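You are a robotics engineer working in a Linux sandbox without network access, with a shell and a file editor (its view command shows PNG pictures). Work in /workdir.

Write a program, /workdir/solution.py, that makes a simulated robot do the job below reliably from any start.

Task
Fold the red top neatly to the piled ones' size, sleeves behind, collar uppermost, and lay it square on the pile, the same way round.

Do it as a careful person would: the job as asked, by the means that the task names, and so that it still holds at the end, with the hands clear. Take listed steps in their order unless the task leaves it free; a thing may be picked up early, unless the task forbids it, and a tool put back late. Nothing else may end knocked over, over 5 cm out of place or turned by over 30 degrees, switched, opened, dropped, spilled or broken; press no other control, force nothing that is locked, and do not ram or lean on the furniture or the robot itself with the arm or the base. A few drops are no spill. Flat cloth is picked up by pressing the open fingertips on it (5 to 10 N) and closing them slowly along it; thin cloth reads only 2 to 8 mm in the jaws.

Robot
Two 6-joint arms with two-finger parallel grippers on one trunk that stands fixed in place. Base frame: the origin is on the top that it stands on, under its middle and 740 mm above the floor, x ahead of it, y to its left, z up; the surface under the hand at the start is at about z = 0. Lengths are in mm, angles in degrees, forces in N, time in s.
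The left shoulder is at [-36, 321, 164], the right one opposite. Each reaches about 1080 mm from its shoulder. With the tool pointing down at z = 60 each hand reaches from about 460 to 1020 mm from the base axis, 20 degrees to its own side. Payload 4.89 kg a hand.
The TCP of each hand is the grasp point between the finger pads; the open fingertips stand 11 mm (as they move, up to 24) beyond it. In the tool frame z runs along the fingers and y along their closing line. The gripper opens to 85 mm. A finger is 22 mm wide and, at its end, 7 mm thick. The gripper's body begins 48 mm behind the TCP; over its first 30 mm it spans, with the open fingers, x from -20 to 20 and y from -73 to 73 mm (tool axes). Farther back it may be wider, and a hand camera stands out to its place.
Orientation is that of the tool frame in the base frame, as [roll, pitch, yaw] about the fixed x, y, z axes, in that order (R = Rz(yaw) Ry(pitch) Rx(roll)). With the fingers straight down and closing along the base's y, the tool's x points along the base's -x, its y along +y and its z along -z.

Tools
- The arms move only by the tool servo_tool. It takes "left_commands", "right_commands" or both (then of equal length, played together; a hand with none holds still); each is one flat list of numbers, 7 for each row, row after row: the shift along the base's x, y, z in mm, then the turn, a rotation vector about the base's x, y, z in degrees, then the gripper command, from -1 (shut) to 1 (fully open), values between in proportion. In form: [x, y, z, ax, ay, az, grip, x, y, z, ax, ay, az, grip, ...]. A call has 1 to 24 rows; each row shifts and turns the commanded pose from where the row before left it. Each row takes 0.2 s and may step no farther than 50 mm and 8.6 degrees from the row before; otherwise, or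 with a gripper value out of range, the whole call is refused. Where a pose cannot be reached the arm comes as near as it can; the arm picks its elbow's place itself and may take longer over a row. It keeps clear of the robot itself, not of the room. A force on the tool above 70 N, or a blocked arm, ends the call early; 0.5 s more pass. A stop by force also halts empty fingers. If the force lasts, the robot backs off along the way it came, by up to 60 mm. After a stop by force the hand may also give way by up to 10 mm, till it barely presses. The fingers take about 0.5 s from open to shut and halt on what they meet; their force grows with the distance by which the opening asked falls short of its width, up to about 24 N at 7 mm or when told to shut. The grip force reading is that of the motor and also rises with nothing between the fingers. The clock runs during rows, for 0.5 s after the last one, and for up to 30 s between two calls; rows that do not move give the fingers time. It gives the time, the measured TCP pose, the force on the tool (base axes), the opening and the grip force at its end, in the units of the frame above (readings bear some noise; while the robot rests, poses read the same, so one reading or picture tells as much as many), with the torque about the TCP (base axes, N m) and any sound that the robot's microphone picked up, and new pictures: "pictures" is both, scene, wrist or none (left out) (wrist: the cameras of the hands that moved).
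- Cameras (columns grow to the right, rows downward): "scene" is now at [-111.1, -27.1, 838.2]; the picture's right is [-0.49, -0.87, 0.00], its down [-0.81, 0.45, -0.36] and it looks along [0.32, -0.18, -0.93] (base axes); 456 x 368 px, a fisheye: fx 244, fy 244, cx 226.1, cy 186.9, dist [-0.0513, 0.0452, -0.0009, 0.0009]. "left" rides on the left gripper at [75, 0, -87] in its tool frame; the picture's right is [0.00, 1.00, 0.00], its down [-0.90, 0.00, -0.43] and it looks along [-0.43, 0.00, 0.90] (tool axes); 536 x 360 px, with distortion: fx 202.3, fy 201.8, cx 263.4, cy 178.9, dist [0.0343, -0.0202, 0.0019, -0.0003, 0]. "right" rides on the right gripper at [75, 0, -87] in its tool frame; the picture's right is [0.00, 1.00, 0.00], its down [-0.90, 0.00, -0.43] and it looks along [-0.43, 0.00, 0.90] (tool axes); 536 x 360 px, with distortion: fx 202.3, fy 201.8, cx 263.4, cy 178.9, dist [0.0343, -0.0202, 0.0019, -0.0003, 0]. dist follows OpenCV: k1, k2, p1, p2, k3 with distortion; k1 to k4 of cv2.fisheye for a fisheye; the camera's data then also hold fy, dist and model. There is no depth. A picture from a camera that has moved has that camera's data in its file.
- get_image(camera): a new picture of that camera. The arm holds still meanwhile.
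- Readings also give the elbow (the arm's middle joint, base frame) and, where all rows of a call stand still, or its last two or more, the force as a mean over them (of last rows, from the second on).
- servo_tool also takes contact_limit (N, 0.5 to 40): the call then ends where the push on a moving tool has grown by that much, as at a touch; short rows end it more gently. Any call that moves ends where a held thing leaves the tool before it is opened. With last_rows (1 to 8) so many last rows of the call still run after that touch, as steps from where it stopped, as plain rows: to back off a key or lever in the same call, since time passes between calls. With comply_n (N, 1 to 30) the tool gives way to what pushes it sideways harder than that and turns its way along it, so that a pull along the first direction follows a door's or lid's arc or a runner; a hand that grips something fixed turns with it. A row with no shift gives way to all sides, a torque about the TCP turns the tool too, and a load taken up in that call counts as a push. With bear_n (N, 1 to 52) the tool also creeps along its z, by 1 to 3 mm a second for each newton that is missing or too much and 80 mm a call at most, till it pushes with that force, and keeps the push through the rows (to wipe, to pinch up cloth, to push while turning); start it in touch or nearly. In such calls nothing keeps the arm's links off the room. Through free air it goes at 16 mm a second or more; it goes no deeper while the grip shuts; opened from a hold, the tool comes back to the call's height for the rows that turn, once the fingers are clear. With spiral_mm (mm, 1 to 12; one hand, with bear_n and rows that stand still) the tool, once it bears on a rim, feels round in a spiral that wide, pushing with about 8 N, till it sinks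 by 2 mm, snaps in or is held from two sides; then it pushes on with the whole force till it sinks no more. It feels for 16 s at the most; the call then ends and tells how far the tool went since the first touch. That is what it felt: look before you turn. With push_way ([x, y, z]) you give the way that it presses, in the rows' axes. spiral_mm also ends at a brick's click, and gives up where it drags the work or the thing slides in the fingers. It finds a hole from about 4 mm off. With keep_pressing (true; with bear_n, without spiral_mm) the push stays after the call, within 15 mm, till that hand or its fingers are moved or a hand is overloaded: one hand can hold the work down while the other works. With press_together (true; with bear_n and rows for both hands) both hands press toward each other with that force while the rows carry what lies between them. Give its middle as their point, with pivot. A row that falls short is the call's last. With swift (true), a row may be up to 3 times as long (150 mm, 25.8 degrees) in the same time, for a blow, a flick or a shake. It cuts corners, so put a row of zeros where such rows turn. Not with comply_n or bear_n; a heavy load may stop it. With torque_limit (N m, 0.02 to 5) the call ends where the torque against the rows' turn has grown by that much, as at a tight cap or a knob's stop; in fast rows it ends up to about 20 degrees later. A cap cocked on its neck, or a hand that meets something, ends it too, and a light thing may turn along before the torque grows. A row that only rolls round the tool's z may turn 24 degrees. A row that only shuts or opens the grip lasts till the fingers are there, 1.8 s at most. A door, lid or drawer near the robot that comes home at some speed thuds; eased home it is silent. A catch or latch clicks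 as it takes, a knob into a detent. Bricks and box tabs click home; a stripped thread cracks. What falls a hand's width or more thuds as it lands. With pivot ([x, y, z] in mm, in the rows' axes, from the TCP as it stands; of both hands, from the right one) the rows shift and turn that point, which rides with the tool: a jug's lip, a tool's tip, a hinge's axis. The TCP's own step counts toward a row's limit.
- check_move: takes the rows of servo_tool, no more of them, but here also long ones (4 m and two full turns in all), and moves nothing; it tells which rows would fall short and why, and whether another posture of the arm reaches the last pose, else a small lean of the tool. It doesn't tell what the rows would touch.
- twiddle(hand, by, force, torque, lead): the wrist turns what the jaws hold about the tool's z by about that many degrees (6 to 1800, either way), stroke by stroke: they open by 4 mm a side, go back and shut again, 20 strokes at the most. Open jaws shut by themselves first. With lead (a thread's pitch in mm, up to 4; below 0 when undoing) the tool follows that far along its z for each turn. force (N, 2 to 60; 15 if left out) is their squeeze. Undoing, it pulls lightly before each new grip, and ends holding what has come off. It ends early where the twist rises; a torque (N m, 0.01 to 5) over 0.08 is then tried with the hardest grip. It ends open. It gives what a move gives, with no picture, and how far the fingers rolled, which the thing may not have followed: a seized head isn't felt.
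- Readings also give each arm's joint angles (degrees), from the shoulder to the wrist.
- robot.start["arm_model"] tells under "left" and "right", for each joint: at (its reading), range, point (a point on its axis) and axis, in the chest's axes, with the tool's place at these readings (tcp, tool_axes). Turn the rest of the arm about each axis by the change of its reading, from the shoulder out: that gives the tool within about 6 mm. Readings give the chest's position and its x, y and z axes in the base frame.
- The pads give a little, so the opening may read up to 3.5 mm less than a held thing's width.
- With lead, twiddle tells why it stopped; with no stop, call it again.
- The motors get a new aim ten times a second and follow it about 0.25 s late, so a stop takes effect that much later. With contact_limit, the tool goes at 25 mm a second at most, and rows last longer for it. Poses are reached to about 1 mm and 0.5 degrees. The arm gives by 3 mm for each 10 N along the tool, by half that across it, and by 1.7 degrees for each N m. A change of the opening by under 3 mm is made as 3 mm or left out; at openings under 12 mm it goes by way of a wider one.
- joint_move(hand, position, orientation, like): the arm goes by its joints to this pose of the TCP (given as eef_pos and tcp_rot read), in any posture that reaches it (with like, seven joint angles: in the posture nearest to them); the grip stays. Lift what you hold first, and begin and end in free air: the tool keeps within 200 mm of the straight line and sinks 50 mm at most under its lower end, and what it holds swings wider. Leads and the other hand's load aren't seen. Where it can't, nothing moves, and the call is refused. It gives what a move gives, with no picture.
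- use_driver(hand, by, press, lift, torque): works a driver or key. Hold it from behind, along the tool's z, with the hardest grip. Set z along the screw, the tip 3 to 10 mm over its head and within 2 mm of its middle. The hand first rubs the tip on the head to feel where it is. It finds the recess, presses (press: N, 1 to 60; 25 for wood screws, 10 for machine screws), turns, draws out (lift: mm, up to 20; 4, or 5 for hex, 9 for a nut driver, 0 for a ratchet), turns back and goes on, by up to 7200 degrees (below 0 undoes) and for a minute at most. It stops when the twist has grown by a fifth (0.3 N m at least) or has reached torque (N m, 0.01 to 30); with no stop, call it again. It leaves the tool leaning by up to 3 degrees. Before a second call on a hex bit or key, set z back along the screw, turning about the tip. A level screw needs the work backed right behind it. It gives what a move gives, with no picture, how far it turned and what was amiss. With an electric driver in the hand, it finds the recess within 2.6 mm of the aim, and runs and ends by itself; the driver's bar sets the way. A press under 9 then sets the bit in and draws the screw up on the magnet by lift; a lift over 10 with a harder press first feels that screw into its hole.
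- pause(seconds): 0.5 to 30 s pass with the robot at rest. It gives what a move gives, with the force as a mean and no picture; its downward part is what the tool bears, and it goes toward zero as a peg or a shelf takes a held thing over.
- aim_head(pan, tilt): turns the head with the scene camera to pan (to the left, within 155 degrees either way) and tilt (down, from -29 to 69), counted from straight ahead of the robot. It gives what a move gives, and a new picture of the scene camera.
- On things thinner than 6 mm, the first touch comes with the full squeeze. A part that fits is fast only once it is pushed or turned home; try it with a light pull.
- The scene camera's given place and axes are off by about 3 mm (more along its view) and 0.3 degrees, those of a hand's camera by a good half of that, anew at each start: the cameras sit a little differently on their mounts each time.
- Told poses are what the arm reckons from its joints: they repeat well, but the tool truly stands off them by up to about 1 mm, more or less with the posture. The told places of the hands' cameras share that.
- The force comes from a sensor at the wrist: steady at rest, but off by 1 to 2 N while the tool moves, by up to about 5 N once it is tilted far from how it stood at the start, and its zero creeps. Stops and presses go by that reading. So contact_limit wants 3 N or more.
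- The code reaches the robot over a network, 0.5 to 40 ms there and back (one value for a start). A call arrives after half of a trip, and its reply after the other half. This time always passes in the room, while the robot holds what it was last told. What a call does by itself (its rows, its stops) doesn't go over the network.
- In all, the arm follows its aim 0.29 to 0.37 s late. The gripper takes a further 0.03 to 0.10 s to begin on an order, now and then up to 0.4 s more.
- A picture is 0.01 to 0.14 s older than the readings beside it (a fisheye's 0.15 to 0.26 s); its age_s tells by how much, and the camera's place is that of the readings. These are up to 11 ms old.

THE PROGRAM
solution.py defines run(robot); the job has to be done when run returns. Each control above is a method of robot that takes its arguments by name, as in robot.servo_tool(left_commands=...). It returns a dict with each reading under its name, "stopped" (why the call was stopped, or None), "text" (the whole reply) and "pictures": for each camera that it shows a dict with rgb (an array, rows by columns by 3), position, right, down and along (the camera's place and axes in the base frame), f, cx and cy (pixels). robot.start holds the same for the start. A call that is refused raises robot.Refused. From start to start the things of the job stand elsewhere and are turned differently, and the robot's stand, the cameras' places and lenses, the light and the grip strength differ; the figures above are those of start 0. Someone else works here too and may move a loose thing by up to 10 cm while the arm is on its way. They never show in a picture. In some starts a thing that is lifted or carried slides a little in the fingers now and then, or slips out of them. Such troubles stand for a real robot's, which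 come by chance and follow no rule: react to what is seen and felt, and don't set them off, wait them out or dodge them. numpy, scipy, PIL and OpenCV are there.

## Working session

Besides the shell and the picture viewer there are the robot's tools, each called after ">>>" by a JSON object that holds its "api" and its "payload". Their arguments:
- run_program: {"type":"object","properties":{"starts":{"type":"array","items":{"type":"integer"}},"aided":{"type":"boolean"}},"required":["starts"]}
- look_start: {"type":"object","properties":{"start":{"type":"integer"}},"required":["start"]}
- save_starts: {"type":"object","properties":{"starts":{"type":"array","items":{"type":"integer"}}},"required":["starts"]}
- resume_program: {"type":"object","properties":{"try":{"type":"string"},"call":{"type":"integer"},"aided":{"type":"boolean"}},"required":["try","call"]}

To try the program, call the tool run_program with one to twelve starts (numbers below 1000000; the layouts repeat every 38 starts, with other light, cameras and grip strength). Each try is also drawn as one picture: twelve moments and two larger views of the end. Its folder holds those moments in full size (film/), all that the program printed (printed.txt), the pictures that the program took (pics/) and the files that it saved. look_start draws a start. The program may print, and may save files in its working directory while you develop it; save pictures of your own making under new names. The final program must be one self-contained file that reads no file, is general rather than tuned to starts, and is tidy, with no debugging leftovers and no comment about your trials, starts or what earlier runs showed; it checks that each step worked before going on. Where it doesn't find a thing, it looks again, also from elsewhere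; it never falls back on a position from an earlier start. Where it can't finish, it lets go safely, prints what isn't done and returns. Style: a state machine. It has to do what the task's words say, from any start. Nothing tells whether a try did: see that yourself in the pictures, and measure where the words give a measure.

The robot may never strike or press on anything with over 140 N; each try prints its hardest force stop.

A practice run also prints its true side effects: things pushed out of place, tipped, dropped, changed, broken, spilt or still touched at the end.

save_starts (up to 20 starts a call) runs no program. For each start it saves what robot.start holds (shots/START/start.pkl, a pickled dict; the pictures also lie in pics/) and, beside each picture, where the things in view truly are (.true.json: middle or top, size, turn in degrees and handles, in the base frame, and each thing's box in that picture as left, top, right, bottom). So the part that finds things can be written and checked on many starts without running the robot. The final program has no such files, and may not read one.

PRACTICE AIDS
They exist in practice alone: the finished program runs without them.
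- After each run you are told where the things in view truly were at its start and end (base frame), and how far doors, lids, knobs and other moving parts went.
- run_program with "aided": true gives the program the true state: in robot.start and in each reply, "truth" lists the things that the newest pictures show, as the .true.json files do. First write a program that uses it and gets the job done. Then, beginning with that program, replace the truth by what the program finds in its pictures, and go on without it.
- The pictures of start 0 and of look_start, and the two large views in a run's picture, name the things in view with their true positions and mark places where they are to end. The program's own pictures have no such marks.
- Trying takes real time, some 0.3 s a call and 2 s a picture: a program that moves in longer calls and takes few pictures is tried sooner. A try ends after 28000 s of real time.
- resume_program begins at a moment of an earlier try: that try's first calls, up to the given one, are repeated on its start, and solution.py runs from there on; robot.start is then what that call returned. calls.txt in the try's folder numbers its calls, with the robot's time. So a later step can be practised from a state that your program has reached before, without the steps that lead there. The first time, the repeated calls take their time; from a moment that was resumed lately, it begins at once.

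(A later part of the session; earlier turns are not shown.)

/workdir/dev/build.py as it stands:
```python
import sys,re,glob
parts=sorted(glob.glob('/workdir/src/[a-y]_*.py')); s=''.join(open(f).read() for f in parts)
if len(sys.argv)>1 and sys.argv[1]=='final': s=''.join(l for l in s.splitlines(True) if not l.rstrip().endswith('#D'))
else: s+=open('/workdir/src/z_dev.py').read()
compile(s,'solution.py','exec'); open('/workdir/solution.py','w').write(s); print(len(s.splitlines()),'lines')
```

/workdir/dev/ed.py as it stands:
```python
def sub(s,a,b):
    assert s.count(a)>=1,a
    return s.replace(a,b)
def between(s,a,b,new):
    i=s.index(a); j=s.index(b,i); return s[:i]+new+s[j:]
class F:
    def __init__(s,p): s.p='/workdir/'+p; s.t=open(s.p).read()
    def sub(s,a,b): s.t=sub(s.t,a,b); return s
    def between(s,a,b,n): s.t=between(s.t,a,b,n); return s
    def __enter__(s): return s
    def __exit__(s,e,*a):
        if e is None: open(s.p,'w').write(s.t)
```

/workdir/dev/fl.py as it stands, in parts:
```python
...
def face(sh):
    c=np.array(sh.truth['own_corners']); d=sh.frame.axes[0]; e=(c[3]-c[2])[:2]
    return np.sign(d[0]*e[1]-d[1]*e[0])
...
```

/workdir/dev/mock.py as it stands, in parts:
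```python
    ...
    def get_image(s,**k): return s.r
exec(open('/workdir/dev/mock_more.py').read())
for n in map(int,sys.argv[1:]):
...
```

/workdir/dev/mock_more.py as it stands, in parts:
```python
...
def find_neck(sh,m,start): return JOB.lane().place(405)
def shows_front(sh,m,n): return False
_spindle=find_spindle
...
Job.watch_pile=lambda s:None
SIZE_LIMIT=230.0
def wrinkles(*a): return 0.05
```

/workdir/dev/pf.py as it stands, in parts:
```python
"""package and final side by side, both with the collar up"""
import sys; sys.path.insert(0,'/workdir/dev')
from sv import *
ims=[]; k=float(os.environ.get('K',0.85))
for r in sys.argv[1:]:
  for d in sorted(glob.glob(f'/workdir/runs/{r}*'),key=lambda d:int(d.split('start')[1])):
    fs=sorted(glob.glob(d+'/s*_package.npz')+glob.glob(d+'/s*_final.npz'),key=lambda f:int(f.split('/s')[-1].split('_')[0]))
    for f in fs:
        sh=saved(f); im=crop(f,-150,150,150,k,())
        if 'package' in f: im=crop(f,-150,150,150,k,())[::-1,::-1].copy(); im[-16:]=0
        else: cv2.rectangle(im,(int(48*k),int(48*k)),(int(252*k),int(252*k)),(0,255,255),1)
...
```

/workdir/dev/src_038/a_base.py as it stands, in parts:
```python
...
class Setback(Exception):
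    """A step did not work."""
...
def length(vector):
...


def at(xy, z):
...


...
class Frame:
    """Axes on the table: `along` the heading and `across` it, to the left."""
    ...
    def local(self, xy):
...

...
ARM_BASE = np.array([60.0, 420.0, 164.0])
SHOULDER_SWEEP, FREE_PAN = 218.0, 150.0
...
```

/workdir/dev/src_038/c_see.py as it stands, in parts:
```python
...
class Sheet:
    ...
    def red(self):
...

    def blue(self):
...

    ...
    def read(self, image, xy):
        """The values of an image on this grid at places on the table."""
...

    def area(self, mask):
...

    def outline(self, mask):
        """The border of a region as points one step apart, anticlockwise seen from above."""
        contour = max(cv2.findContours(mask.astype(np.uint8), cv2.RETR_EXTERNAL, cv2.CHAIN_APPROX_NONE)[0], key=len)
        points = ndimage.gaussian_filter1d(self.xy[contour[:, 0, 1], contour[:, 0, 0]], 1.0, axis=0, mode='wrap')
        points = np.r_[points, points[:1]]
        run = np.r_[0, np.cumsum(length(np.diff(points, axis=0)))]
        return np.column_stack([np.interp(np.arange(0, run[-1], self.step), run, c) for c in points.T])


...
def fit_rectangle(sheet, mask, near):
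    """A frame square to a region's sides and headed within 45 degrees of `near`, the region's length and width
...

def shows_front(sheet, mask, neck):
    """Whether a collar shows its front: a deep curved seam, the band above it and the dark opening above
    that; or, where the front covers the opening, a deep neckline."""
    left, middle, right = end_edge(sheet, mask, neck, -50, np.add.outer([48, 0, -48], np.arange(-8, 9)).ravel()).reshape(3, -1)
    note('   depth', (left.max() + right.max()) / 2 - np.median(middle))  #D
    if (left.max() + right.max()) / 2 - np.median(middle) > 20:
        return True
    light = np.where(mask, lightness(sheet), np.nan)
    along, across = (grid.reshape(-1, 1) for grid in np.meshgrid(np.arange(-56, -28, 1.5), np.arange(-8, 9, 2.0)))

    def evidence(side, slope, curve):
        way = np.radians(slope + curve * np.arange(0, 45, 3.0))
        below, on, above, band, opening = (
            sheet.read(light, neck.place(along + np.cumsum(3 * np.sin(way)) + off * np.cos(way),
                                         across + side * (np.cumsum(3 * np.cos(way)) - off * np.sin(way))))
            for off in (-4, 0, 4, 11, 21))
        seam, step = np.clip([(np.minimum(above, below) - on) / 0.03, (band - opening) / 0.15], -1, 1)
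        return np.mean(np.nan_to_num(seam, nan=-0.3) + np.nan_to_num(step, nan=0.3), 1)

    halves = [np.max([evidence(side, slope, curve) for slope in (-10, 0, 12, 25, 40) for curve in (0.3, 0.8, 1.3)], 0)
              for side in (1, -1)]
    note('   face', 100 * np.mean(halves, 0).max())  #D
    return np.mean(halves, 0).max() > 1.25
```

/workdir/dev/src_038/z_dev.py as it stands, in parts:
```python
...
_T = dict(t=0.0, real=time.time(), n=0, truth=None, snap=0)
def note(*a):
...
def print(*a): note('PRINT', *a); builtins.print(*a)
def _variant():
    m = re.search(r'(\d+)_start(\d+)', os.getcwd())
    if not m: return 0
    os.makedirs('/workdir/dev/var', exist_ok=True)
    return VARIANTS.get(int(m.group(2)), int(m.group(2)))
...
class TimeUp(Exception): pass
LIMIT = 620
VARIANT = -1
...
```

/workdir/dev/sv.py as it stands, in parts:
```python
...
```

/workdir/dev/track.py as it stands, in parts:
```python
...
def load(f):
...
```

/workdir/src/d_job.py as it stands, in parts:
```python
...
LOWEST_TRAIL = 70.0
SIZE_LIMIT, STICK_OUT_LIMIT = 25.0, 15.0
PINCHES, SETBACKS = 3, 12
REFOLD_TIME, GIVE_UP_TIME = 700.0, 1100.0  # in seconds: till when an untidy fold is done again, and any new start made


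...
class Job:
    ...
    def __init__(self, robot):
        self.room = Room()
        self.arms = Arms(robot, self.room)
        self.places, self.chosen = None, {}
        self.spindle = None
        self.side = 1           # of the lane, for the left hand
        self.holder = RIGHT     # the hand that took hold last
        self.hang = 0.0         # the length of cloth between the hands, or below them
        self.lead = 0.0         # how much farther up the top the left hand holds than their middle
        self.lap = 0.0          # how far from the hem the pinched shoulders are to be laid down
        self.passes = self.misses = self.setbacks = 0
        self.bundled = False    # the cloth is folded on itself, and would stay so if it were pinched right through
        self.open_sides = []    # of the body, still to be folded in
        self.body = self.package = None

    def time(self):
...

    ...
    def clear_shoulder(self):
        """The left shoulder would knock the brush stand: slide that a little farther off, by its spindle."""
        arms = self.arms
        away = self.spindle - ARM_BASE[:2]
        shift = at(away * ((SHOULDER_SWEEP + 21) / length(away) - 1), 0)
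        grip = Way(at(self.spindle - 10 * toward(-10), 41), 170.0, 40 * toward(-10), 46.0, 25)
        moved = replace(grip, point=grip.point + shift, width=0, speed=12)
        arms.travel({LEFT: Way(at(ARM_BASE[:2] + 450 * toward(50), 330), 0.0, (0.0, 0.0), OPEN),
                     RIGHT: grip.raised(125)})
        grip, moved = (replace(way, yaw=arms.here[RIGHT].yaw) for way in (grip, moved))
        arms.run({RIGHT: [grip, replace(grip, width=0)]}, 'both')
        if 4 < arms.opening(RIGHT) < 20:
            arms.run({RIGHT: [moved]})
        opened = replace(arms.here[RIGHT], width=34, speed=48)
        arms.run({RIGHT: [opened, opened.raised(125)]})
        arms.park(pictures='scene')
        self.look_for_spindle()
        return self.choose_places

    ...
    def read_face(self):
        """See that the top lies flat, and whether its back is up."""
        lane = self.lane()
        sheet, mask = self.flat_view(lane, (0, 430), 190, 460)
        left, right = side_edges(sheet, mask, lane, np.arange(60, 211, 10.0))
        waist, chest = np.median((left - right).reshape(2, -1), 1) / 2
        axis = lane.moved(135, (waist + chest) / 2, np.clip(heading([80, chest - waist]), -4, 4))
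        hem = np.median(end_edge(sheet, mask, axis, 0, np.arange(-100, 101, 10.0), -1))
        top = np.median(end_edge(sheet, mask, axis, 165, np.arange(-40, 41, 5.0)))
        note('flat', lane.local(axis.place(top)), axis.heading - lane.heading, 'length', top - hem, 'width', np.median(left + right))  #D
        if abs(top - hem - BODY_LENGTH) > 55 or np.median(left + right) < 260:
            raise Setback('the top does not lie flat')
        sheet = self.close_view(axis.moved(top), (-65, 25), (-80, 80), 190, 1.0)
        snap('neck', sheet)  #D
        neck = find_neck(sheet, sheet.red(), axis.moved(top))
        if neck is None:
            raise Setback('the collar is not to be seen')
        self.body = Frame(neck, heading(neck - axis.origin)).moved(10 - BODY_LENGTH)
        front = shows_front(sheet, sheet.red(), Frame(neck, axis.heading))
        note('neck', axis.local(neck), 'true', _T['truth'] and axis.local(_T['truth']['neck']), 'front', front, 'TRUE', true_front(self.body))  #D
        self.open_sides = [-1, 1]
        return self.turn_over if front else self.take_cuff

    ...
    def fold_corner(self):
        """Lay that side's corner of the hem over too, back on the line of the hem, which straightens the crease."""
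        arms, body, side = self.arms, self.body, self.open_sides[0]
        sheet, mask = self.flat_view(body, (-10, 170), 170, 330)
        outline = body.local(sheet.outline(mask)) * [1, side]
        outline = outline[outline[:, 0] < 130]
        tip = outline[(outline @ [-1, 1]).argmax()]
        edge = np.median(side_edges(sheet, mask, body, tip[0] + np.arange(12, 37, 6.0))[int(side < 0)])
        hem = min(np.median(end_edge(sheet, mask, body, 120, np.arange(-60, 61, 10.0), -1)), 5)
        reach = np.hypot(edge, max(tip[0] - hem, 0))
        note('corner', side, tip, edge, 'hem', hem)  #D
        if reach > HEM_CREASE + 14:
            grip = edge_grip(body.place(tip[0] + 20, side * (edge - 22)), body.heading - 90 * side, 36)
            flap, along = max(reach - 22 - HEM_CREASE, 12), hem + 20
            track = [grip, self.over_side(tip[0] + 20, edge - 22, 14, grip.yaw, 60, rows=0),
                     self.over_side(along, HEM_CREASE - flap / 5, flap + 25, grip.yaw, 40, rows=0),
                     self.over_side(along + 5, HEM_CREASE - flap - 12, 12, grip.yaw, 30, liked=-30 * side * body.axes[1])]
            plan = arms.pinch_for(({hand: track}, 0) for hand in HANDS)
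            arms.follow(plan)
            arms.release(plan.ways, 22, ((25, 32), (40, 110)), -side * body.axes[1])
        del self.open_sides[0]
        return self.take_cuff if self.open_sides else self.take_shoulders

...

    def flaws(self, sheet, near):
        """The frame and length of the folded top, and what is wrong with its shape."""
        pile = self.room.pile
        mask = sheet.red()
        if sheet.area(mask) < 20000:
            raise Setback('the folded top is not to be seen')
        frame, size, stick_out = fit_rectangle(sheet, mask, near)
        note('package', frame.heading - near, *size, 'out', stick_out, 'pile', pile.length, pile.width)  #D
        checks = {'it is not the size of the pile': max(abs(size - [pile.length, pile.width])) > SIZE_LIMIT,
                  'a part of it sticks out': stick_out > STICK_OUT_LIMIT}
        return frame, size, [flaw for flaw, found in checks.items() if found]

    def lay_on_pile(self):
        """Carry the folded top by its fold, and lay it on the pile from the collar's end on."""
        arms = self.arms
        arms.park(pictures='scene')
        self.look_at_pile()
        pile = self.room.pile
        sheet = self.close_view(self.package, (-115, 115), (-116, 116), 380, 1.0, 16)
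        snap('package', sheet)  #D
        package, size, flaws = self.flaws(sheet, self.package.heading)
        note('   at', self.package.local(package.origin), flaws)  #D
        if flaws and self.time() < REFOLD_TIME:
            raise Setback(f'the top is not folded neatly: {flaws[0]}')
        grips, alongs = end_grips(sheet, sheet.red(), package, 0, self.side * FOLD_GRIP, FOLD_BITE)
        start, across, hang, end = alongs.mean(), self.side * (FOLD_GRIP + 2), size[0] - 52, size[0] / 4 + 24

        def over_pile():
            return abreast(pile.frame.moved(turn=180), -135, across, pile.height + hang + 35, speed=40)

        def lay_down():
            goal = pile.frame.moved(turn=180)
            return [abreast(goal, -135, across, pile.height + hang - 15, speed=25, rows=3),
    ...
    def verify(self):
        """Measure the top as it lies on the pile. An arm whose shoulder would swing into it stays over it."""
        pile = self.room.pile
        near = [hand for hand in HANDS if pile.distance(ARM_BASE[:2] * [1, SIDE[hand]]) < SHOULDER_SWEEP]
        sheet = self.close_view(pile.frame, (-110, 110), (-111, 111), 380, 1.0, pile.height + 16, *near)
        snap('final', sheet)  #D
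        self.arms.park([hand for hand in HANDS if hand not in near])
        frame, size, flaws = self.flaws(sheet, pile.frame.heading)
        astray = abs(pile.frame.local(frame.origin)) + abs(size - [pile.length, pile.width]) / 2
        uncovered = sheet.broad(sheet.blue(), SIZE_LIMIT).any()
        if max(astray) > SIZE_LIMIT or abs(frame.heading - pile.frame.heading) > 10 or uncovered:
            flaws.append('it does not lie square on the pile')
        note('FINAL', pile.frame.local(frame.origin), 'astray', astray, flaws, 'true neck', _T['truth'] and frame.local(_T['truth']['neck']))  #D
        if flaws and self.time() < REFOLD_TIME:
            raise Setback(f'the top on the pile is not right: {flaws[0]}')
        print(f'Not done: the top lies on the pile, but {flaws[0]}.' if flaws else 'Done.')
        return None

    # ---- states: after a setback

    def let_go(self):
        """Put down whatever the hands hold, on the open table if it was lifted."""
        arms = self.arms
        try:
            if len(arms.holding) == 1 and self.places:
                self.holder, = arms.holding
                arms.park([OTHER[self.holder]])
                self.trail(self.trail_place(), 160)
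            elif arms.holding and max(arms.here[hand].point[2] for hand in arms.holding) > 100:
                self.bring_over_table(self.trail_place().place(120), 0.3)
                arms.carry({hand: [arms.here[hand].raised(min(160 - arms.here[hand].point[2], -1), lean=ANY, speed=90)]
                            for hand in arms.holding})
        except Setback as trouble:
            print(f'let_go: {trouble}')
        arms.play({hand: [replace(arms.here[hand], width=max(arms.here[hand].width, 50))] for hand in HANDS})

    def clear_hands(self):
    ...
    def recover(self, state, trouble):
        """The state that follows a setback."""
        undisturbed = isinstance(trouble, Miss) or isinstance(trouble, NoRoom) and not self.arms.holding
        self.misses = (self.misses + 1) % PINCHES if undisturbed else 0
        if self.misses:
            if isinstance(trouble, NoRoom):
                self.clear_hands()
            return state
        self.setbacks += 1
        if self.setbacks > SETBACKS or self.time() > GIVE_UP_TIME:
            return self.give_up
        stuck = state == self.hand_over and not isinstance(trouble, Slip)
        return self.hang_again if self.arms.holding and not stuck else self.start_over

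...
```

```bash
cd /workdir; cat > /tmp/e3.py <<'EOF'
import sys; sys.path.insert(0,'/workdir/dev')
from ed import F
with F('src/c_see.py') as f:
    f.sub('''def shows_front(sheet, mask, neck):
    """Whether a collar shows its front: a deep curved seam, the band above it and the dark opening above
    that; or, where the front covers the opening, a deep neckline."""''', '''def front_likeness(sheet, mask, neck):
    """How much a collar looks like its front, up to 2: a deep curved seam, the band above it and the dark
    opening above that; or, where the front covers the opening, a deep neckline."""''')
    f.sub("np.median(middle) > 20:\n        return True", "np.median(middle) > 20:\n        return 1.5")
    f.sub("return np.mean(halves, 0).max() > 1.25", "return np.mean(halves, 0).max()")
with F('src/d_job.py') as f:
    f.sub("SIZE_LIMIT, STICK_OUT_LIMIT = 25.0, 15.0\n", "SIZE_LIMIT, STICK_OUT_LIMIT, TURN_LIMIT = 25.0, 15.0, 10.0\nGAP_LIMIT = 0.17  # the share of its rectangle that a square fold may leave empty\n")
    f.sub("REFOLD_TIME, GIVE_UP_TIME = 700.0, 1100.0  # in seconds: till when an untidy fold is done again, and any new start made\n",
          "# In seconds: till when a fold near a limit is done again, a fold beyond a limit, and any new start made.\nPICKY_TIME, REFOLD_TIME, GIVE_UP_TIME = 650.0, 1200.0, 1600.0\n")
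    f.sub("        self.open_sides = []  ", "        self.front = 0.0        # the greatest likeness to a front that the collar has shown\n        self.open_sides = []  ")
    f.sub("        front = shows_front(sheet, sheet.red(), Frame(neck, axis.heading))\n", "        likeness = front_likeness(sheet, sheet.red(), Frame(neck, axis.heading))\n        self.front = max(self.front, likeness)\n")
    f.sub("'front', front, 'TRUE'", "'front', likeness > max(0.85, 0.68 * self.front), 'TRUE'")
    f.sub("return self.turn_over if front else self.take_cuff", "return self.turn_over if likeness > max(0.85, 0.68 * self.front) else self.take_cuff")
    f.sub("See that the top lies flat, and whether its back is up.", "See that the top lies flat, and whether its back is up. In doubt, look at its other face.")
    f.between("    def flaws(self, sheet, near):", "    def lay_on_pile(self):", '''    def measure(self, sheet, near):
        """The frame and size of the folded top, and its flaws as shares of their limits."""
        pile = self.room.pile
        mask = sheet.red()
        if sheet.area(mask) < 20000:
            raise Setback('the folded top is not to be seen')
        frame, size, stick_out = fit_rectangle(sheet, mask, near)
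        note('package', frame.heading - near, *size, 'out', stick_out, 'pile', pile.length, pile.width)  #D
        return frame, size, {'its size': max(abs(size - [pile.length, pile.width])) / SIZE_LIMIT,
                             'what sticks out': stick_out / STICK_OUT_LIMIT,
                             'its squareness': (1 - sheet.area(mask) / size.prod()) / GAP_LIMIT}

    def judge(self, flaws):
        """Have an untidy top folded anew while there is time; else tell its worst flaw, if that is beyond its limit."""
        worst = max(flaws, key=flaws.get)
        note('   flaws', np.array([100 * share for share in flaws.values()]))  #D
        if flaws[worst] > (0.75 if self.time() < PICKY_TIME else 1) and self.time() < REFOLD_TIME:
            raise Setback(f'not neat enough: {worst} is at {flaws[worst]:.0%} of the limit')
        return worst if flaws[worst] > 1 else None

''')
    f.sub('''        package, size, flaws = self.flaws(sheet, self.package.heading)
        note('   at', self.package.local(package.origin), flaws)  #D
        if flaws and self.time() < REFOLD_TIME:
            raise Setback(f'the top is not folded neatly: {flaws[0]}')
''', '''        package, size, flaws = self.measure(sheet, self.package.heading)
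        note('   at', self.package.local(package.origin))  #D
        self.judge(flaws)
''')
    f.between("        frame, size, flaws = self.flaws(sheet, pile.frame.heading)", "    # ---- states: after a setback", '''        frame, size, flaws = self.measure(sheet, pile.frame.heading)
        astray = max(abs(pile.frame.local(frame.origin)) + abs(size - [pile.length, pile.width]) / 2)
        uncovered = 2 * sheet.step * ndimage.distance_transform_edt(sheet.blue()).max()
        note('FINAL', pile.frame.local(frame.origin), 'astray', astray, uncovered, 'true neck', _T['truth'] and frame.local(_T['truth']['neck']))  #D
        flaw = self.judge({**flaws, 'its place on the pile': max(astray, uncovered) / SIZE_LIMIT,
                           'its turn on the pile': abs(frame.heading - pile.frame.heading) / TURN_LIMIT})
        print(f'Not done: the top lies on the pile, but {flaw} is beyond the limit.' if flaw else 'Done.',
              f'It measures {size[0]:.0f} by {size[1]:.0f} mm and the pile {pile.length:.0f} by {pile.width:.0f} mm;',
              f'the edges lie within {astray:.0f} mm, and {flaws["what sticks out"] * STICK_OUT_LIMIT:.0f} mm stick out.')
        return None

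''')
with F('dev/mock_more.py') as f:
    f.sub("def shows_front(sh,m,n): return False","def front_likeness(sh,m,n): return 0.4")
with F('src/z_dev.py') as f:
    f.sub("LIMIT = 620","LIMIT = 640")
EOF
python3 /tmp/e3.py; python3 dev/build.py; cat dev/sum.py | head -30; bash dev/mockall.sh 0 21 15 16 19 20 2>&1 | cut -c1-60;  for n in 0 21 15 16 19 20; do grep -E "PRINT|ASTRAY|  plan " /tmp/mk/$n/log.txt | cut -c1-150 | tail -5; tail -1 /tmp/mk/$n.out|cut -c1-50; done
```

```text
1947 lines
import sys,re,glob
for d in sorted(glob.glob(f'/workdir/runs/{sys.argv[1]}_start*'),key=lambda d:int(d.split('start')[1])):
    print('==',d.split('start')[1]); cr=[]
    for l in open(d+'/log.txt'):
        l=re.sub(r' +',' ',re.sub(r'(\d)\.0?([ \]\n])',r'\1\2',l)).strip()
        if l.startswith('crease'):
            p=l.split(); cr.append('(%s,%s|%d,%d,%s)'%(p[2],p[3],float(p[5]),float(p[6]),p[7])); continue
        if cr and l.startswith('STATE'): print('  ',*cr[-int(sys.argv[2]) if len(sys.argv)>2 else 0:],len(cr)); cr=[]
        if re.match(r'PRINT|ASTRAY|flat|neck|sides|shoulders|pull -?[0-9.]+$|measured|package|at |FINAL|drawn|PILE|TIME|Trace|face|tips',l): print(l[:190])
0:  1 [ 220. -240.] 30.0 2 -1 [660. 80.] -142.5 0[('left', -
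21:  1 [ 240. -220.] 37.5 2 -1 [660. 60.] -150.0 0[('left', 
15:  1 [ 100. -240.] 45.0 8 -1 [500. 80.] -135.0 27[('left',
16:  1 [ 140. -240.] 60.0 8 -1 [400. 160.] -120.0 12[('left'
19:  1 [120. 260.] -52.5 7 -1 [500. 120.] -135.0 13[('left',
20:  1 [ 140. -240.] 52.5 4 -1 [460. 120.] -127.5 4[('left',
PRINT verify: not neat enough: its place on the pile is at 77% of the limit
  plan 185 -20 -20.2 fingers/body right 3 4 [ 278. -190.  349.] [ 19. -58.] [ -26.  -28.  114.   35.  129. -126.]
PRINT verify: not neat enough: its place on the pile is at 77% of the limit
  plan 185 -20 -20.2 fingers/body right 3 4 [ 278. -190.  349.] [ 19. -58.] [ -26.  -28.  114.   35.  129. -126.]
PRINT Done. It measures 195 by 195 mm and the pile 195 by 195 mm; the edges lie within 0 mm, and 0 mm stick out.
Done. It measures 195 by 195 mm and the pile 195 b
PRINT verify: not neat enough: its place on the pile is at 77% of the limit
PRINT verify: not neat enough: its place on the pile is at 77% of the limit
PRINT verify: not neat enough: its place on the pile is at 77% of the limit
PRINT verify: not neat enough: its place on the pile is at 77% of the limit
PRINT Done. It measures 195 by 195 mm and the pile 195 by 195 mm; the edges lie within 0 mm, and 0 mm stick out.
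Done. It measures 195 by 195 mm and the pile 195 b
PRINT verify: not neat enough: its place on the pile is at 76% of the limit
PRINT verify: not neat enough: its place on the pile is at 76% of the limit
PRINT verify: not neat enough: its place on the pile is at 76% of the limit
PRINT verify: not neat enough: its place on the pile is at 76% of the limit
PRINT Done. It measures 195 by 195 mm and the pile 195 by 195 mm; the edges lie within 0 mm, and 0 mm stick out.
Done. It measures 195 by 195 mm and the pile 195 b
PRINT verify: not neat enough: its place on the pile is at 76% of the limit
PRINT verify: not neat enough: its place on the pile is at 76% of the limit
PRINT verify: not neat enough: its place on the pile is at 76% of the limit
PRINT verify: not neat enough: its place on the pile is at 76% of the limit
PRINT Done. It measures 195 by 195 mm and the pile 195 by 195 mm; the edges lie within 0 mm, and 0 mm stick out.
Done. It measures 195 by 195 mm and the pile 195 b
PRINT verify: not neat enough: its place on the pile is at 75% of the limit
PRINT verify: not neat enough: its place on the pile is at 75% of the limit
PRINT verify: not neat enough: its place on the pile is at 75% of the limit
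PRINT verify: not neat enough: its place on the pile is at 75% of the limit
PRINT Done. It measures 195 by 195 mm and the pile 195 by 195 mm; the edges lie within 0 mm, and 0 mm stick out.
Done. It measures 195 by 195 mm and the pile 195 b
  plan 365 -21 -21.2 wrist/upper right 13 15 [-114.  314.  166.] [39. -7.] [ 80.  32.  80. 112. 130. -91.]
PRINT Done. It measures 195 by 195 mm and the pile 195 by 195 mm; the edges lie within 0 mm, and 0 mm stick out.
Done. It measures 195 by 195 mm and the pile 195 b
```

```bash
cd /workdir; cat > /tmp/u.py <<'EOF'
exec(open('/workdir/dev/track.py').read().split("if __name__")[0])
for f in sorted(glob.glob('/workdir/runs/03[4-8]*/s*final.npz')):
    s=load(f); print(f[14:25],round(2*s.step*ndimage.distance_transform_edt(s.blue()).max()),end='; ')
print()
for f in sorted(glob.glob('/workdir/runs/03[3-8]*/log.txt')):
    L=[re.findall(r'-?\d+\.?\d*',l)[:2] for l in open(f) if l.startswith('spindle [')]
    if len(L)>1: 
        P=np.array(L,float); print(f[14:25],round(length(P[0]-ARM_BASE[:2])),round(length(P[1]-ARM_BASE[:2])),round(length(P[1]-P[0])),end='; ')
EOF
python3 /tmp/u.py
```

```text
034_start12 0; 034_start14 0; 034_start2/ 0; 034_start21 16; 034_start36 0; 035_start38 0; 035_start39 0; 035_start44 0; 035_start47 0; 035_start49 0; 035_start51 0; 035_start51 0; 036_start56 0; 037_start62 0; 037_start62 0; 038_start69 0; 038_start70 0; 038_start71 0; 038_start72 0; 038_start73 0; 038_start73 0; 038_start75 0; 
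033_start25 202 232 31; 033_start5/ 199 232 33; 033_start7/ 208 237 30; 033_start8/ 199 233 34; 034_start12 195 233 38; 034_start2/ 198 231 33; 034_start7/ 208 239 31; 035_start39 202 235 33; 035_start44 197 231 34; 035_start47 205 229 24; 035_start49 201 229 28; 035_start51 197 233 36; 036_start54 201 227 27; 036_start55 201 232 31; 036_start56 195 229 34; 036_start57 190 225 35; 036_start58 201 229 29; 037_start61 200 234 34; 037_start62 197 234 38; 037_start65 203 235 33; 037_start68 195 229 34; 038_start69 203 233 30; 038_start70 194 225 32; 038_start72 197 229 32; 038_start73 202 235 34; 
```

```bash
cd /workdir; cat > /tmp/e4.py <<'EOF'
import sys; sys.path.insert(0,'/workdir/dev')
from ed import F
with F('src/c_see.py') as f:
    f.sub('''anticlockwise seen from above."""
''','''anticlockwise seen from above."""
        if not mask.any():
            raise Setback('the cloth is not to be seen')
''')
with F('src/d_job.py') as f:
    f.sub("shift = at(away * ((SHOULDER_SWEEP + 21) / length(away) - 1), 0)", "shift = at(min(SHOULDER_SWEEP + 21 - length(away), 48) * away / length(away), 0)")
    f.sub('''        outline = outline[outline[:, 0] < 130]
        tip = outline[(outline @ [-1, 1]).argmax()]
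''','''        tip = outline[(outline @ [-1, 1] - 1e3 * (outline[:, 0] > 130)).argmax()]
        if tip[0] > 130:
            raise Setback('the hem is not to be seen')
''')
    f.sub('''            except Setback as trouble:
                print(f'{state.__name__}: {trouble}')
                state = self.recover(state, trouble)
''','''            except (Setback, ValueError, IndexError) as trouble:  # the last two: a picture that makes no sense
                if not isinstance(trouble, Setback): note(traceback.format_exc())  #D
                print(f'{state.__name__}: {trouble}')
                state = self.recover(state, trouble)
''')
    f.sub('''        if self.setbacks > SETBACKS or self.time() > GIVE_UP_TIME:
            return self.give_up
''','''        if self.setbacks > SETBACKS + 2:
            print('Not done: the top is not folded on the pile.')
            return None
        if self.setbacks > SETBACKS or self.time() > GIVE_UP_TIME:
            return self.give_up
''')
with F('dev/mock_more.py') as f:
    f.sub("SIZE_LIMIT=230.0","SIZE_LIMIT=330.0")
EOF
python3 /tmp/e4.py; python3 dev/build.py;  bash dev/mockall.sh 0 21 2>&1 | cut -c1-60;  for n in 0 21; do grep -E "PRINT|ASTRAY|  plan " /tmp/mk/$n/log.txt | cut -c1-150 | tail -5; done
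```

```text
1954 lines
0:  1 [ 220. -240.] 30.0 2 -1 [660. 80.] -142.5 0[('left', -
21:  1 [ 240. -220.] 37.5 2 -1 [660. 60.] -150.0 0[('left', 
  plan 187 -20 -20.2 fingers/body right 3 4 [ 278. -190.  349.] [ 19. -58.] [-26. -28. 115.  35. 129. -86.]
PRINT Done. It measures 195 by 195 mm and the pile 195 by 195 mm; the edges lie within 0 mm, and 0 mm stick out.
PRINT Done. It measures 195 by 195 mm and the pile 195 by 195 mm; the edges lie within 0 mm, and 0 mm stick out.
```

```bash
cd /workdir; grep -B7 -A5 "plan 187" /tmp/mk/0/log.txt | cut -c1-190
```

```text
hang 630.0
   plans [('left', 0, 40)]
#9 servo8 t=23.2 r=6 [ 258. -140.   45.] w64.0 f[ 0. -0.  0.] [ 388. -372.  374.] w2.5 f[-0.  0. -0.]
#10 servo4 t=24.6 r=6 [ 258. -140.   25.] w2.5 f[ 0. -0.  0.] [ 388. -372.  374.] w2.5 f[-0.  0. -0.]
STATE hand_over
place trail left [ 240. -140.] 120.0 4
#11 servo3 t=25.9 r=7 [ 258. -140.  244.] w2.5 f[ 0. -0.  0.] [ 388. -372.  374.] w2.5 f[-0.  0. -0.]
  plan 187 -20 -20.2 fingers/body right 3 4 [ 278. -190.  349.] [ 19. -58.] [-26. -28. 115.  35. 129. -86.]
#12 servo1 t=26.6 r=7 [ 258. -140.  244.] w2.5 f[ 0. -0.  0.] [ 389. -371.  370.] w60.0 f[-0.  0. -0.]
#13 servo3 t=27.7 r=7 [ 258. -140.  244.] w2.5 f[ 0. -0.  0.] [ 450. -470.  349.] w60.0 f[-0.  0. -0.]
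#14 servo22 t=32.9 r=7 [ 48. 192. 554.] w2.5 f[ 0. -0. -0.] [ 450. -470.  349.] w60.0 f[-0.  0.  0.]
tip [0. 0.] 0 height 530
hang 900.0
```

>>> {"api": "run_program", "payload": {"starts": [76,97,91,92,95,96]}}

```text
start 76: the program ran to its end; ended at 641 s after 263 calls; force stops 0; side effects: none; picture: runs/039_start76/film.png
truly, at the start (base frame, mm): red thermal top middle [183.0, -75.0, 27.0], its own corners (two of the hem, then the upper outer ends) [[136.0, 9.0, 2.0], [264.0, -181.0, 4.0], [191.0, -127.0, 1.0], [167.0, -67.0, 1.0]], the middle of its top edge [272.0, -85.0, 2.0], 16% lying open; dust guard middle [412.0, -560.0, 46.0], turned -90.0 degrees; star knob middle [400.0, -460.0, 12.0], turned -90.0 degrees; brush stand middle [260.0, -590.0, 66.0], turned -90.0 degrees; clamp disc middle [400.0, -660.0, 6.0], turned -90.0 degrees; folded blue thermal top middle [266.0, 172.0, 39.0], turned -80.0 degrees; folded green thermal top middle [247.0, 186.0, 13.0], turned -83.0 degrees
truly, at the end (base frame, mm): red thermal top middle [520.0, -129.0, 8.0], its own corners (two of the hem, then the upper outer ends) [[619.0, -61.0, 13.0], [375.0, -369.0, 5.0], [482.0, -282.0, 11.0], [371.0, -97.0, 9.0]], the middle of its top edge [365.0, -186.0, 2.0], 60% lying open; dust guard middle [412.0, -560.0, 46.0], turned -90.0 degrees; star knob middle [400.0, -460.0, 12.0], turned -90.0 degrees; clamp disc middle [400.0, -660.0, 6.0], turned -90.0 degrees; brush stand middle [260.0, -590.0, 66.0], turned -90.0 degrees; folded blue thermal top middle [266.0, 172.0, 39.0], turned -80.0 degrees; leaflet middle [689.0, -750.0, 133.0], turned -90.0 degrees
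take_shoulders: the cloth slipped out of the fingers
stretch: there is no room for a move
stretch: there is no room for a move
lay_on_pile: not neat enough: what sticks out is at 171% of the limit

start 97: the program ran to its end; ended at 641 s after 266 calls; force stops 0; side effects: none; picture: runs/039_start97/film.png
truly, at the start (base frame, mm): red thermal top middle [194.0, -160.0, 27.0], its own corners (two of the hem, then the upper outer ends) [[141.0, -79.0, 2.0], [282.0, -260.0, 4.0], [205.0, -211.0, 1.0], [177.0, -153.0, 1.0]], the middle of its top edge [283.0, -164.0, 2.0], 16% lying open; dust guard middle [412.0, -560.0, 46.0], turned -90.0 degrees; star knob middle [400.0, -460.0, 12.0], turned -90.0 degrees; clamp disc middle [400.0, -660.0, 6.0], turned -90.0 degrees; brush stand middle [260.0, -590.0, 66.0], turned -90.0 degrees; folded blue thermal top middle [251.0, 195.0, 39.0], turned -82.0 degrees; folded green thermal top middle [232.0, 209.0, 13.0], turned -85.0 degrees; leaflet middle [689.0, -750.0, 133.0], turned -90.0 degrees
truly, at the end (base frame, mm): red thermal top middle [487.0, -40.0, 11.0], its own corners (two of the hem, then the upper outer ends) [[573.0, -21.0, 11.0], [570.0, 64.0, 18.0], [373.0, -147.0, 9.0], [335.0, -69.0, 18.0]], the middle of its top edge [325.0, -142.0, 2.0], 43% lying open; folded blue thermal top middle [251.0, 195.0, 39.0], turned -82.0 degrees; folded green thermal top middle [232.0, 209.0, 13.0], turned -85.0 degrees
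lay_on_pile: not neat enough: its squareness is at 95% of the limit
lay_on_pile: not neat enough: its squareness is at 103% of the limit
take_shoulders: a pinch caught no cloth

start 91: the program ran to its end; ended at 208 s after 87 calls; force stops 0; side effects: none; picture: runs/039_start91/film.png
truly, at the start (base frame, mm): red thermal top middle [214.0, 6.0, 27.0], its own corners (two of the hem, then the upper outer ends) [[267.0, -75.0, 2.0], [127.0, 107.0, 4.0], [203.0, 57.0, 1.0], [231.0, -1.0, 1.0]], the middle of its top edge [125.0, 10.0, 2.0], 16% lying open; folded blue thermal top middle [493.0, -295.0, 39.0], turned 136.0 degrees; folded green thermal top middle [509.0, -298.0, 13.0], turned 133.0 degrees
truly, at the end (base frame, mm): red thermal top middle [511.0, -281.0, 69.0], its own corners (two of the hem, then the upper outer ends) [[471.0, -273.0, 57.0], [522.0, -302.0, 56.0], [401.0, -291.0, 64.0], [487.0, -357.0, 59.0]], the middle of its top edge [429.0, -382.0, 55.0], 22% lying open; folded blue thermal top middle [493.0, -295.0, 39.0], turned 136.0 degrees; folded green thermal top middle [509.0, -298.0, 13.0], turned 133.0 degrees
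Done. It measures 213 by 211 mm and the pile 207 by 203 mm; the edges lie within 11 mm, and 7 mm stick out.

start 92: the program ran to its end; ended at 643 s after 271 calls; force stops 0; side effects: thermal top is still touched; picture: runs/039_start92/film.png
truly, at the start (base frame, mm): red thermal top middle [289.0, 29.0, 27.0], its own corners (two of the hem, then the upper outer ends) [[384.0, 13.0, 2.0], [155.0, 32.0, 4.0], [243.0, 55.0, 1.0], [305.0, 36.0, 1.0]], the middle of its top edge [225.0, -35.0, 2.0], 16% lying open; folded blue thermal top middle [482.0, -193.0, 39.0], turned 141.0 degrees; folded green thermal top middle [504.0, -191.0, 13.0], turned 138.0 degrees
truly, at the end (base frame, mm): red thermal top middle [247.0, -15.0, 19.0], its own corners (two of the hem, then the upper outer ends) [[258.0, 41.0, 129.0], [231.0, 271.0, 3.0], [170.0, 132.0, 1.0], [441.0, -28.0, 5.0]], the middle of its top edge [336.0, 104.0, 4.0], 71% lying open; folded blue thermal top middle [482.0, -193.0, 39.0], turned 141.0 degrees; folded green thermal top middle [504.0, -191.0, 13.0], turned 138.0 degrees; star knob middle [-113.0, 113.0, 12.0], turned 135.0 degrees
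verify: not neat enough: what sticks out is at 166% of the limit
take_shoulders: the cloth slipped out of the fingers

start 95: the program ran to its end; ended at 231 s after 106 calls; force stops 0; side effects: none; picture: runs/039_start95/film.png
truly, at the start (base frame, mm): red thermal top middle [319.0, -14.0, 27.0], its own corners (two of the hem, then the upper outer ends) [[413.0, -33.0, 2.0], [185.0, -6.0, 4.0], [274.0, 14.0, 1.0], [335.0, -7.0, 1.0]], the middle of its top edge [253.0, -75.0, 2.0], 16% lying open; folded blue thermal top middle [505.0, -232.0, 39.0], turned 132.0 degrees; folded green thermal top middle [517.0, -237.0, 13.0], turned 130.0 degrees
truly, at the end (base frame, mm): red thermal top middle [531.0, -218.0, 67.0], its own corners (two of the hem, then the upper outer ends) [[481.0, -218.0, 62.0], [521.0, -273.0, 60.0], [458.0, -228.0, 57.0], [498.0, -291.0, 57.0]], the middle of its top edge [433.0, -294.0, 57.0], 24% lying open; folded blue thermal top middle [505.0, -232.0, 39.0], turned 132.0 degrees; folded green thermal top middle [517.0, -237.0, 13.0], turned 130.0 degrees
Done. It measures 210 by 212 mm and the pile 206 by 200 mm; the edges lie within 6 mm, and 4 mm stick out.

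start 96: the program ran to its end; ended at 215 s after 91 calls; force stops 0; side effects: none; picture: runs/039_start96/film.png
truly, at the start (base frame, mm): red thermal top middle [243.0, -54.0, 27.0], its own corners (two of the hem, then the upper outer ends) [[308.0, -126.0, 2.0], [140.0, 31.0, 4.0], [224.0, -6.0, 1.0], [261.0, -58.0, 1.0]], the middle of its top edge [154.0, -64.0, 2.0], 16% lying open; folded blue thermal top middle [563.0, -207.0, 39.0], turned 109.0 degrees; folded green thermal top middle [567.0, -217.0, 13.0], turned 106.0 degrees
truly, at the end (base frame, mm): red thermal top middle [588.0, -201.0, 68.0], its own corners (two of the hem, then the upper outer ends) [[527.0, -172.0, 65.0], [618.0, -230.0, 56.0], [533.0, -190.0, 64.0], [542.0, -251.0, 57.0]], the middle of its top edge [469.0, -238.0, 59.0], 23% lying open; folded blue thermal top middle [563.0, -206.0, 39.0], turned 109.0 degrees; folded green thermal top middle [567.0, -217.0, 13.0], turned 106.0 degrees
Done. It measures 210 by 206 mm and the pile 206 by 200 mm; the edges lie within 5 mm, and 7 mm stick out.
```

```bash
cd /workdir; python3 dev/sum.py 039 | grep -v "^measured\|^tips\|^neck\|^pull" | sed 's/true neck None//' | cut -c1-200 | awk '/== 9[156]/{s=1} /== (76|92|97)/{s=0} !s'; K=0.8 C=6 python3 dev/pf.py 039
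```

```text
== 76
flat [401 5] -0.7 length 393 width 318
face 75.4
   (58,14|315,-30,125) (24,-2|350,-98,100) (6,-14|375,-116,100) 3
   (68,50|315,-30,125) (47,32|275,-97,100) (27,23|310,-149,100) (1,0|322,-201,100) 4
sides [ 89 90 95 98 99 101 101 102 101 101 99 101 102 105 107 107 108] [ 81 95 101 104 106 106 106 106 103 100 98 95 91 86 82 78 74] 
shoulders 60 [366 373] hang 373.5
PRINT take_shoulders: the cloth slipped out of the fingers
PRINT stretch: there is no room for a move
PRINT stretch: there is no room for a move
flat [408 8] 0.7 length 403 width 319
face 68.5
   (56,12|315,-30,125) (12,-8|350,-98,100) 2
   (61,26|315,-30,125) (25,6|350,-98,100) (13,0|375,-118,100) (11,-2|375,-124,100) (11,-3|375,-126,100) 5
sides [ 86 89 90 93 96 98 99 99 101 101 99 98 99 96 93 89 86] [ 85 86 88 89 94 100 104 106 107 107 109 104 101 97 94 90 86] 
shoulders 65 [372 371] hang 375.5
drawn 470 lower [129 0] 0 hem 70 width 0
package 2.9 201.8 225.2 out 25.6 pile 204.8 198.8
at [-12 -15]
PRINT lay_on_pile: not neat enough: what sticks out is at 171% of the limit
flat [405 -3] 0 length 400 width 313
face 177
flat [406 21] 1.4 length 401 width 320
face 45.9
   (62,34|315,-30,125) (30,28|350,-97,100) (6,-4|356,-150,100) 3
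TIME UP
== 92
flat [396 16] 4 length 389 width 306
face 88.7
flat [389 -9] -0.7 length 395 width 322
face 175.8
flat [398 16] 0.7 length 421 width 308
face 57.2
   (61,48|315,-30,125) (40,40|275,-97,100) (18,16|275,-150,100) (-6,-2|281,-186,100) 4
   (63,59|315,-30,125) (39,51|275,-98,100) (19,19|235,-150,100) (1,1|235,-189,100) 4
sides [ 94 98 101 102 102 102 101 99 99 98 96 97 101 99 99 100 102] [100 100 101 101 101 100 98 95 94 91 89 89 95 98 101 100 91] 
shoulders 65 [361 351] hang 377
drawn 470 lower [121 2] -1 hem -2 width 205
package -0.3 204 217.2 out 3.2 pile 199.5 198.7
at [-0 4]
package -1 232.8 231.6 out 24.8 pile 199.5 198.7
FINAL [14 -7] astray 31 0 
PRINT verify: not neat enough: what sticks out is at 166% of the limit
flat [390 13] 1.1 length 415 width 307
face 48.8
   (72,61|315,-30,125) (55,54|275,-96,100) (27,34|235,-148,100) (1,-8|214,-177,150) 4
   (57,58|315,-30,125) (43,55|275,-98,100) (21,25|235,-151,100) (1,1|223,-193,100) 4
sides [ 92 95 98 101 102 101 99 99 99 99 96 99 101 99 99 101 108] [ 98 101 103 105 106 106 104 103 98 94 91 91 92 91 90 85 85] 
shoulders 65 [359 351] hang 370
PRINT take_shoulders: the cloth slipped out of the fingers
flat [397 2] 0 length 416 width 305
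face 22.2
TIME UP
== 97
flat [403 3] 0 length 406 width 318
face 63.1
   (56,14|315,-30,125) (22,-4|350,-98,100) (12,-8|375,-112,100) 3
   (62,26|315,-30,125) (26,-4|350,-98,100) (10,-9|375,-120,100) 3
sides [81 84 86 89 90 92 93 96 99 99 96 95 89 89 87 84 81] [103 106 109 109 110 110 110 110 110 110 106 101 99 97 92 89 86] 
shoulders 65 [366 367] hang 381.5
drawn 470 lower [124 0] 0 hem 70 width 0
package 2.9 204.1 220 out 13.2 pile 203.9 200.1
at [-8 8]
PRINT lay_on_pile: not neat enough: its squareness is at 95% of the limit
flat [415 -5] 0 length 401 width 313
face 110.2
flat [402 3] -0.4 length 399 width 319
face 48
   (56,16|315,-30,125) (14,-8|350,-98,100) (12,-8|375,-95,100) 3
   (61,23|315,-30,125) (23,1|350,-98,100) (11,-6|375,-114,100) 3
sides [ 83 84 87 90 93 95 96 101 101 102 102 101 98 96 93 90 87] [ 98 103 106 106 106 106 107 107 107 107 106 103 101 98 95 92 88] 
shoulders 65 [376 377] hang 380.5
drawn 470 lower [125 0] 0 hem 70 width 0
package 3.1 211 218.8 out 14.6 pile 204.9 199.8
at [-14 6]
PRINT lay_on_pile: not neat enough: its squareness is at 103% of the limit
flat [402 -30] -4 length 399 width 299
face 115.1
flat [406 2] -0.7 length 400 width 306
face 45
   (50,40|315,-30,125) (20,20|345,-99,100) (0,8|345,-141,100) (0,6|321,-151,100) 4
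   (67,29|315,-30,125) (31,11|350,-97,100) (23,11|375,-130,100) (9,11|375,-159,100) (9,11|369,-181,100) (1,9|363,-203,100) (1,9|339,-217,100) 7
sides [93 95 96 96 96 96 95 96 96 98 96 96 94 95 96 96 95] [ 97 100 101 103 104 104 104 103 103 102 98 95 98 103 106 107 109] 
shoulders 65 [372 374] hang 376
PRINT take_shoulders: a pinch caught no cloth
sides [93 96 96 96 96 96 95 96 96 98 96 96 95 96 98 97 96] [ 97 100 101 103 104 104 104 104 103 103 98 95 100 104 107 109 110] 
shoulders 65 [354 357] hang 358.5
TIME UP
```

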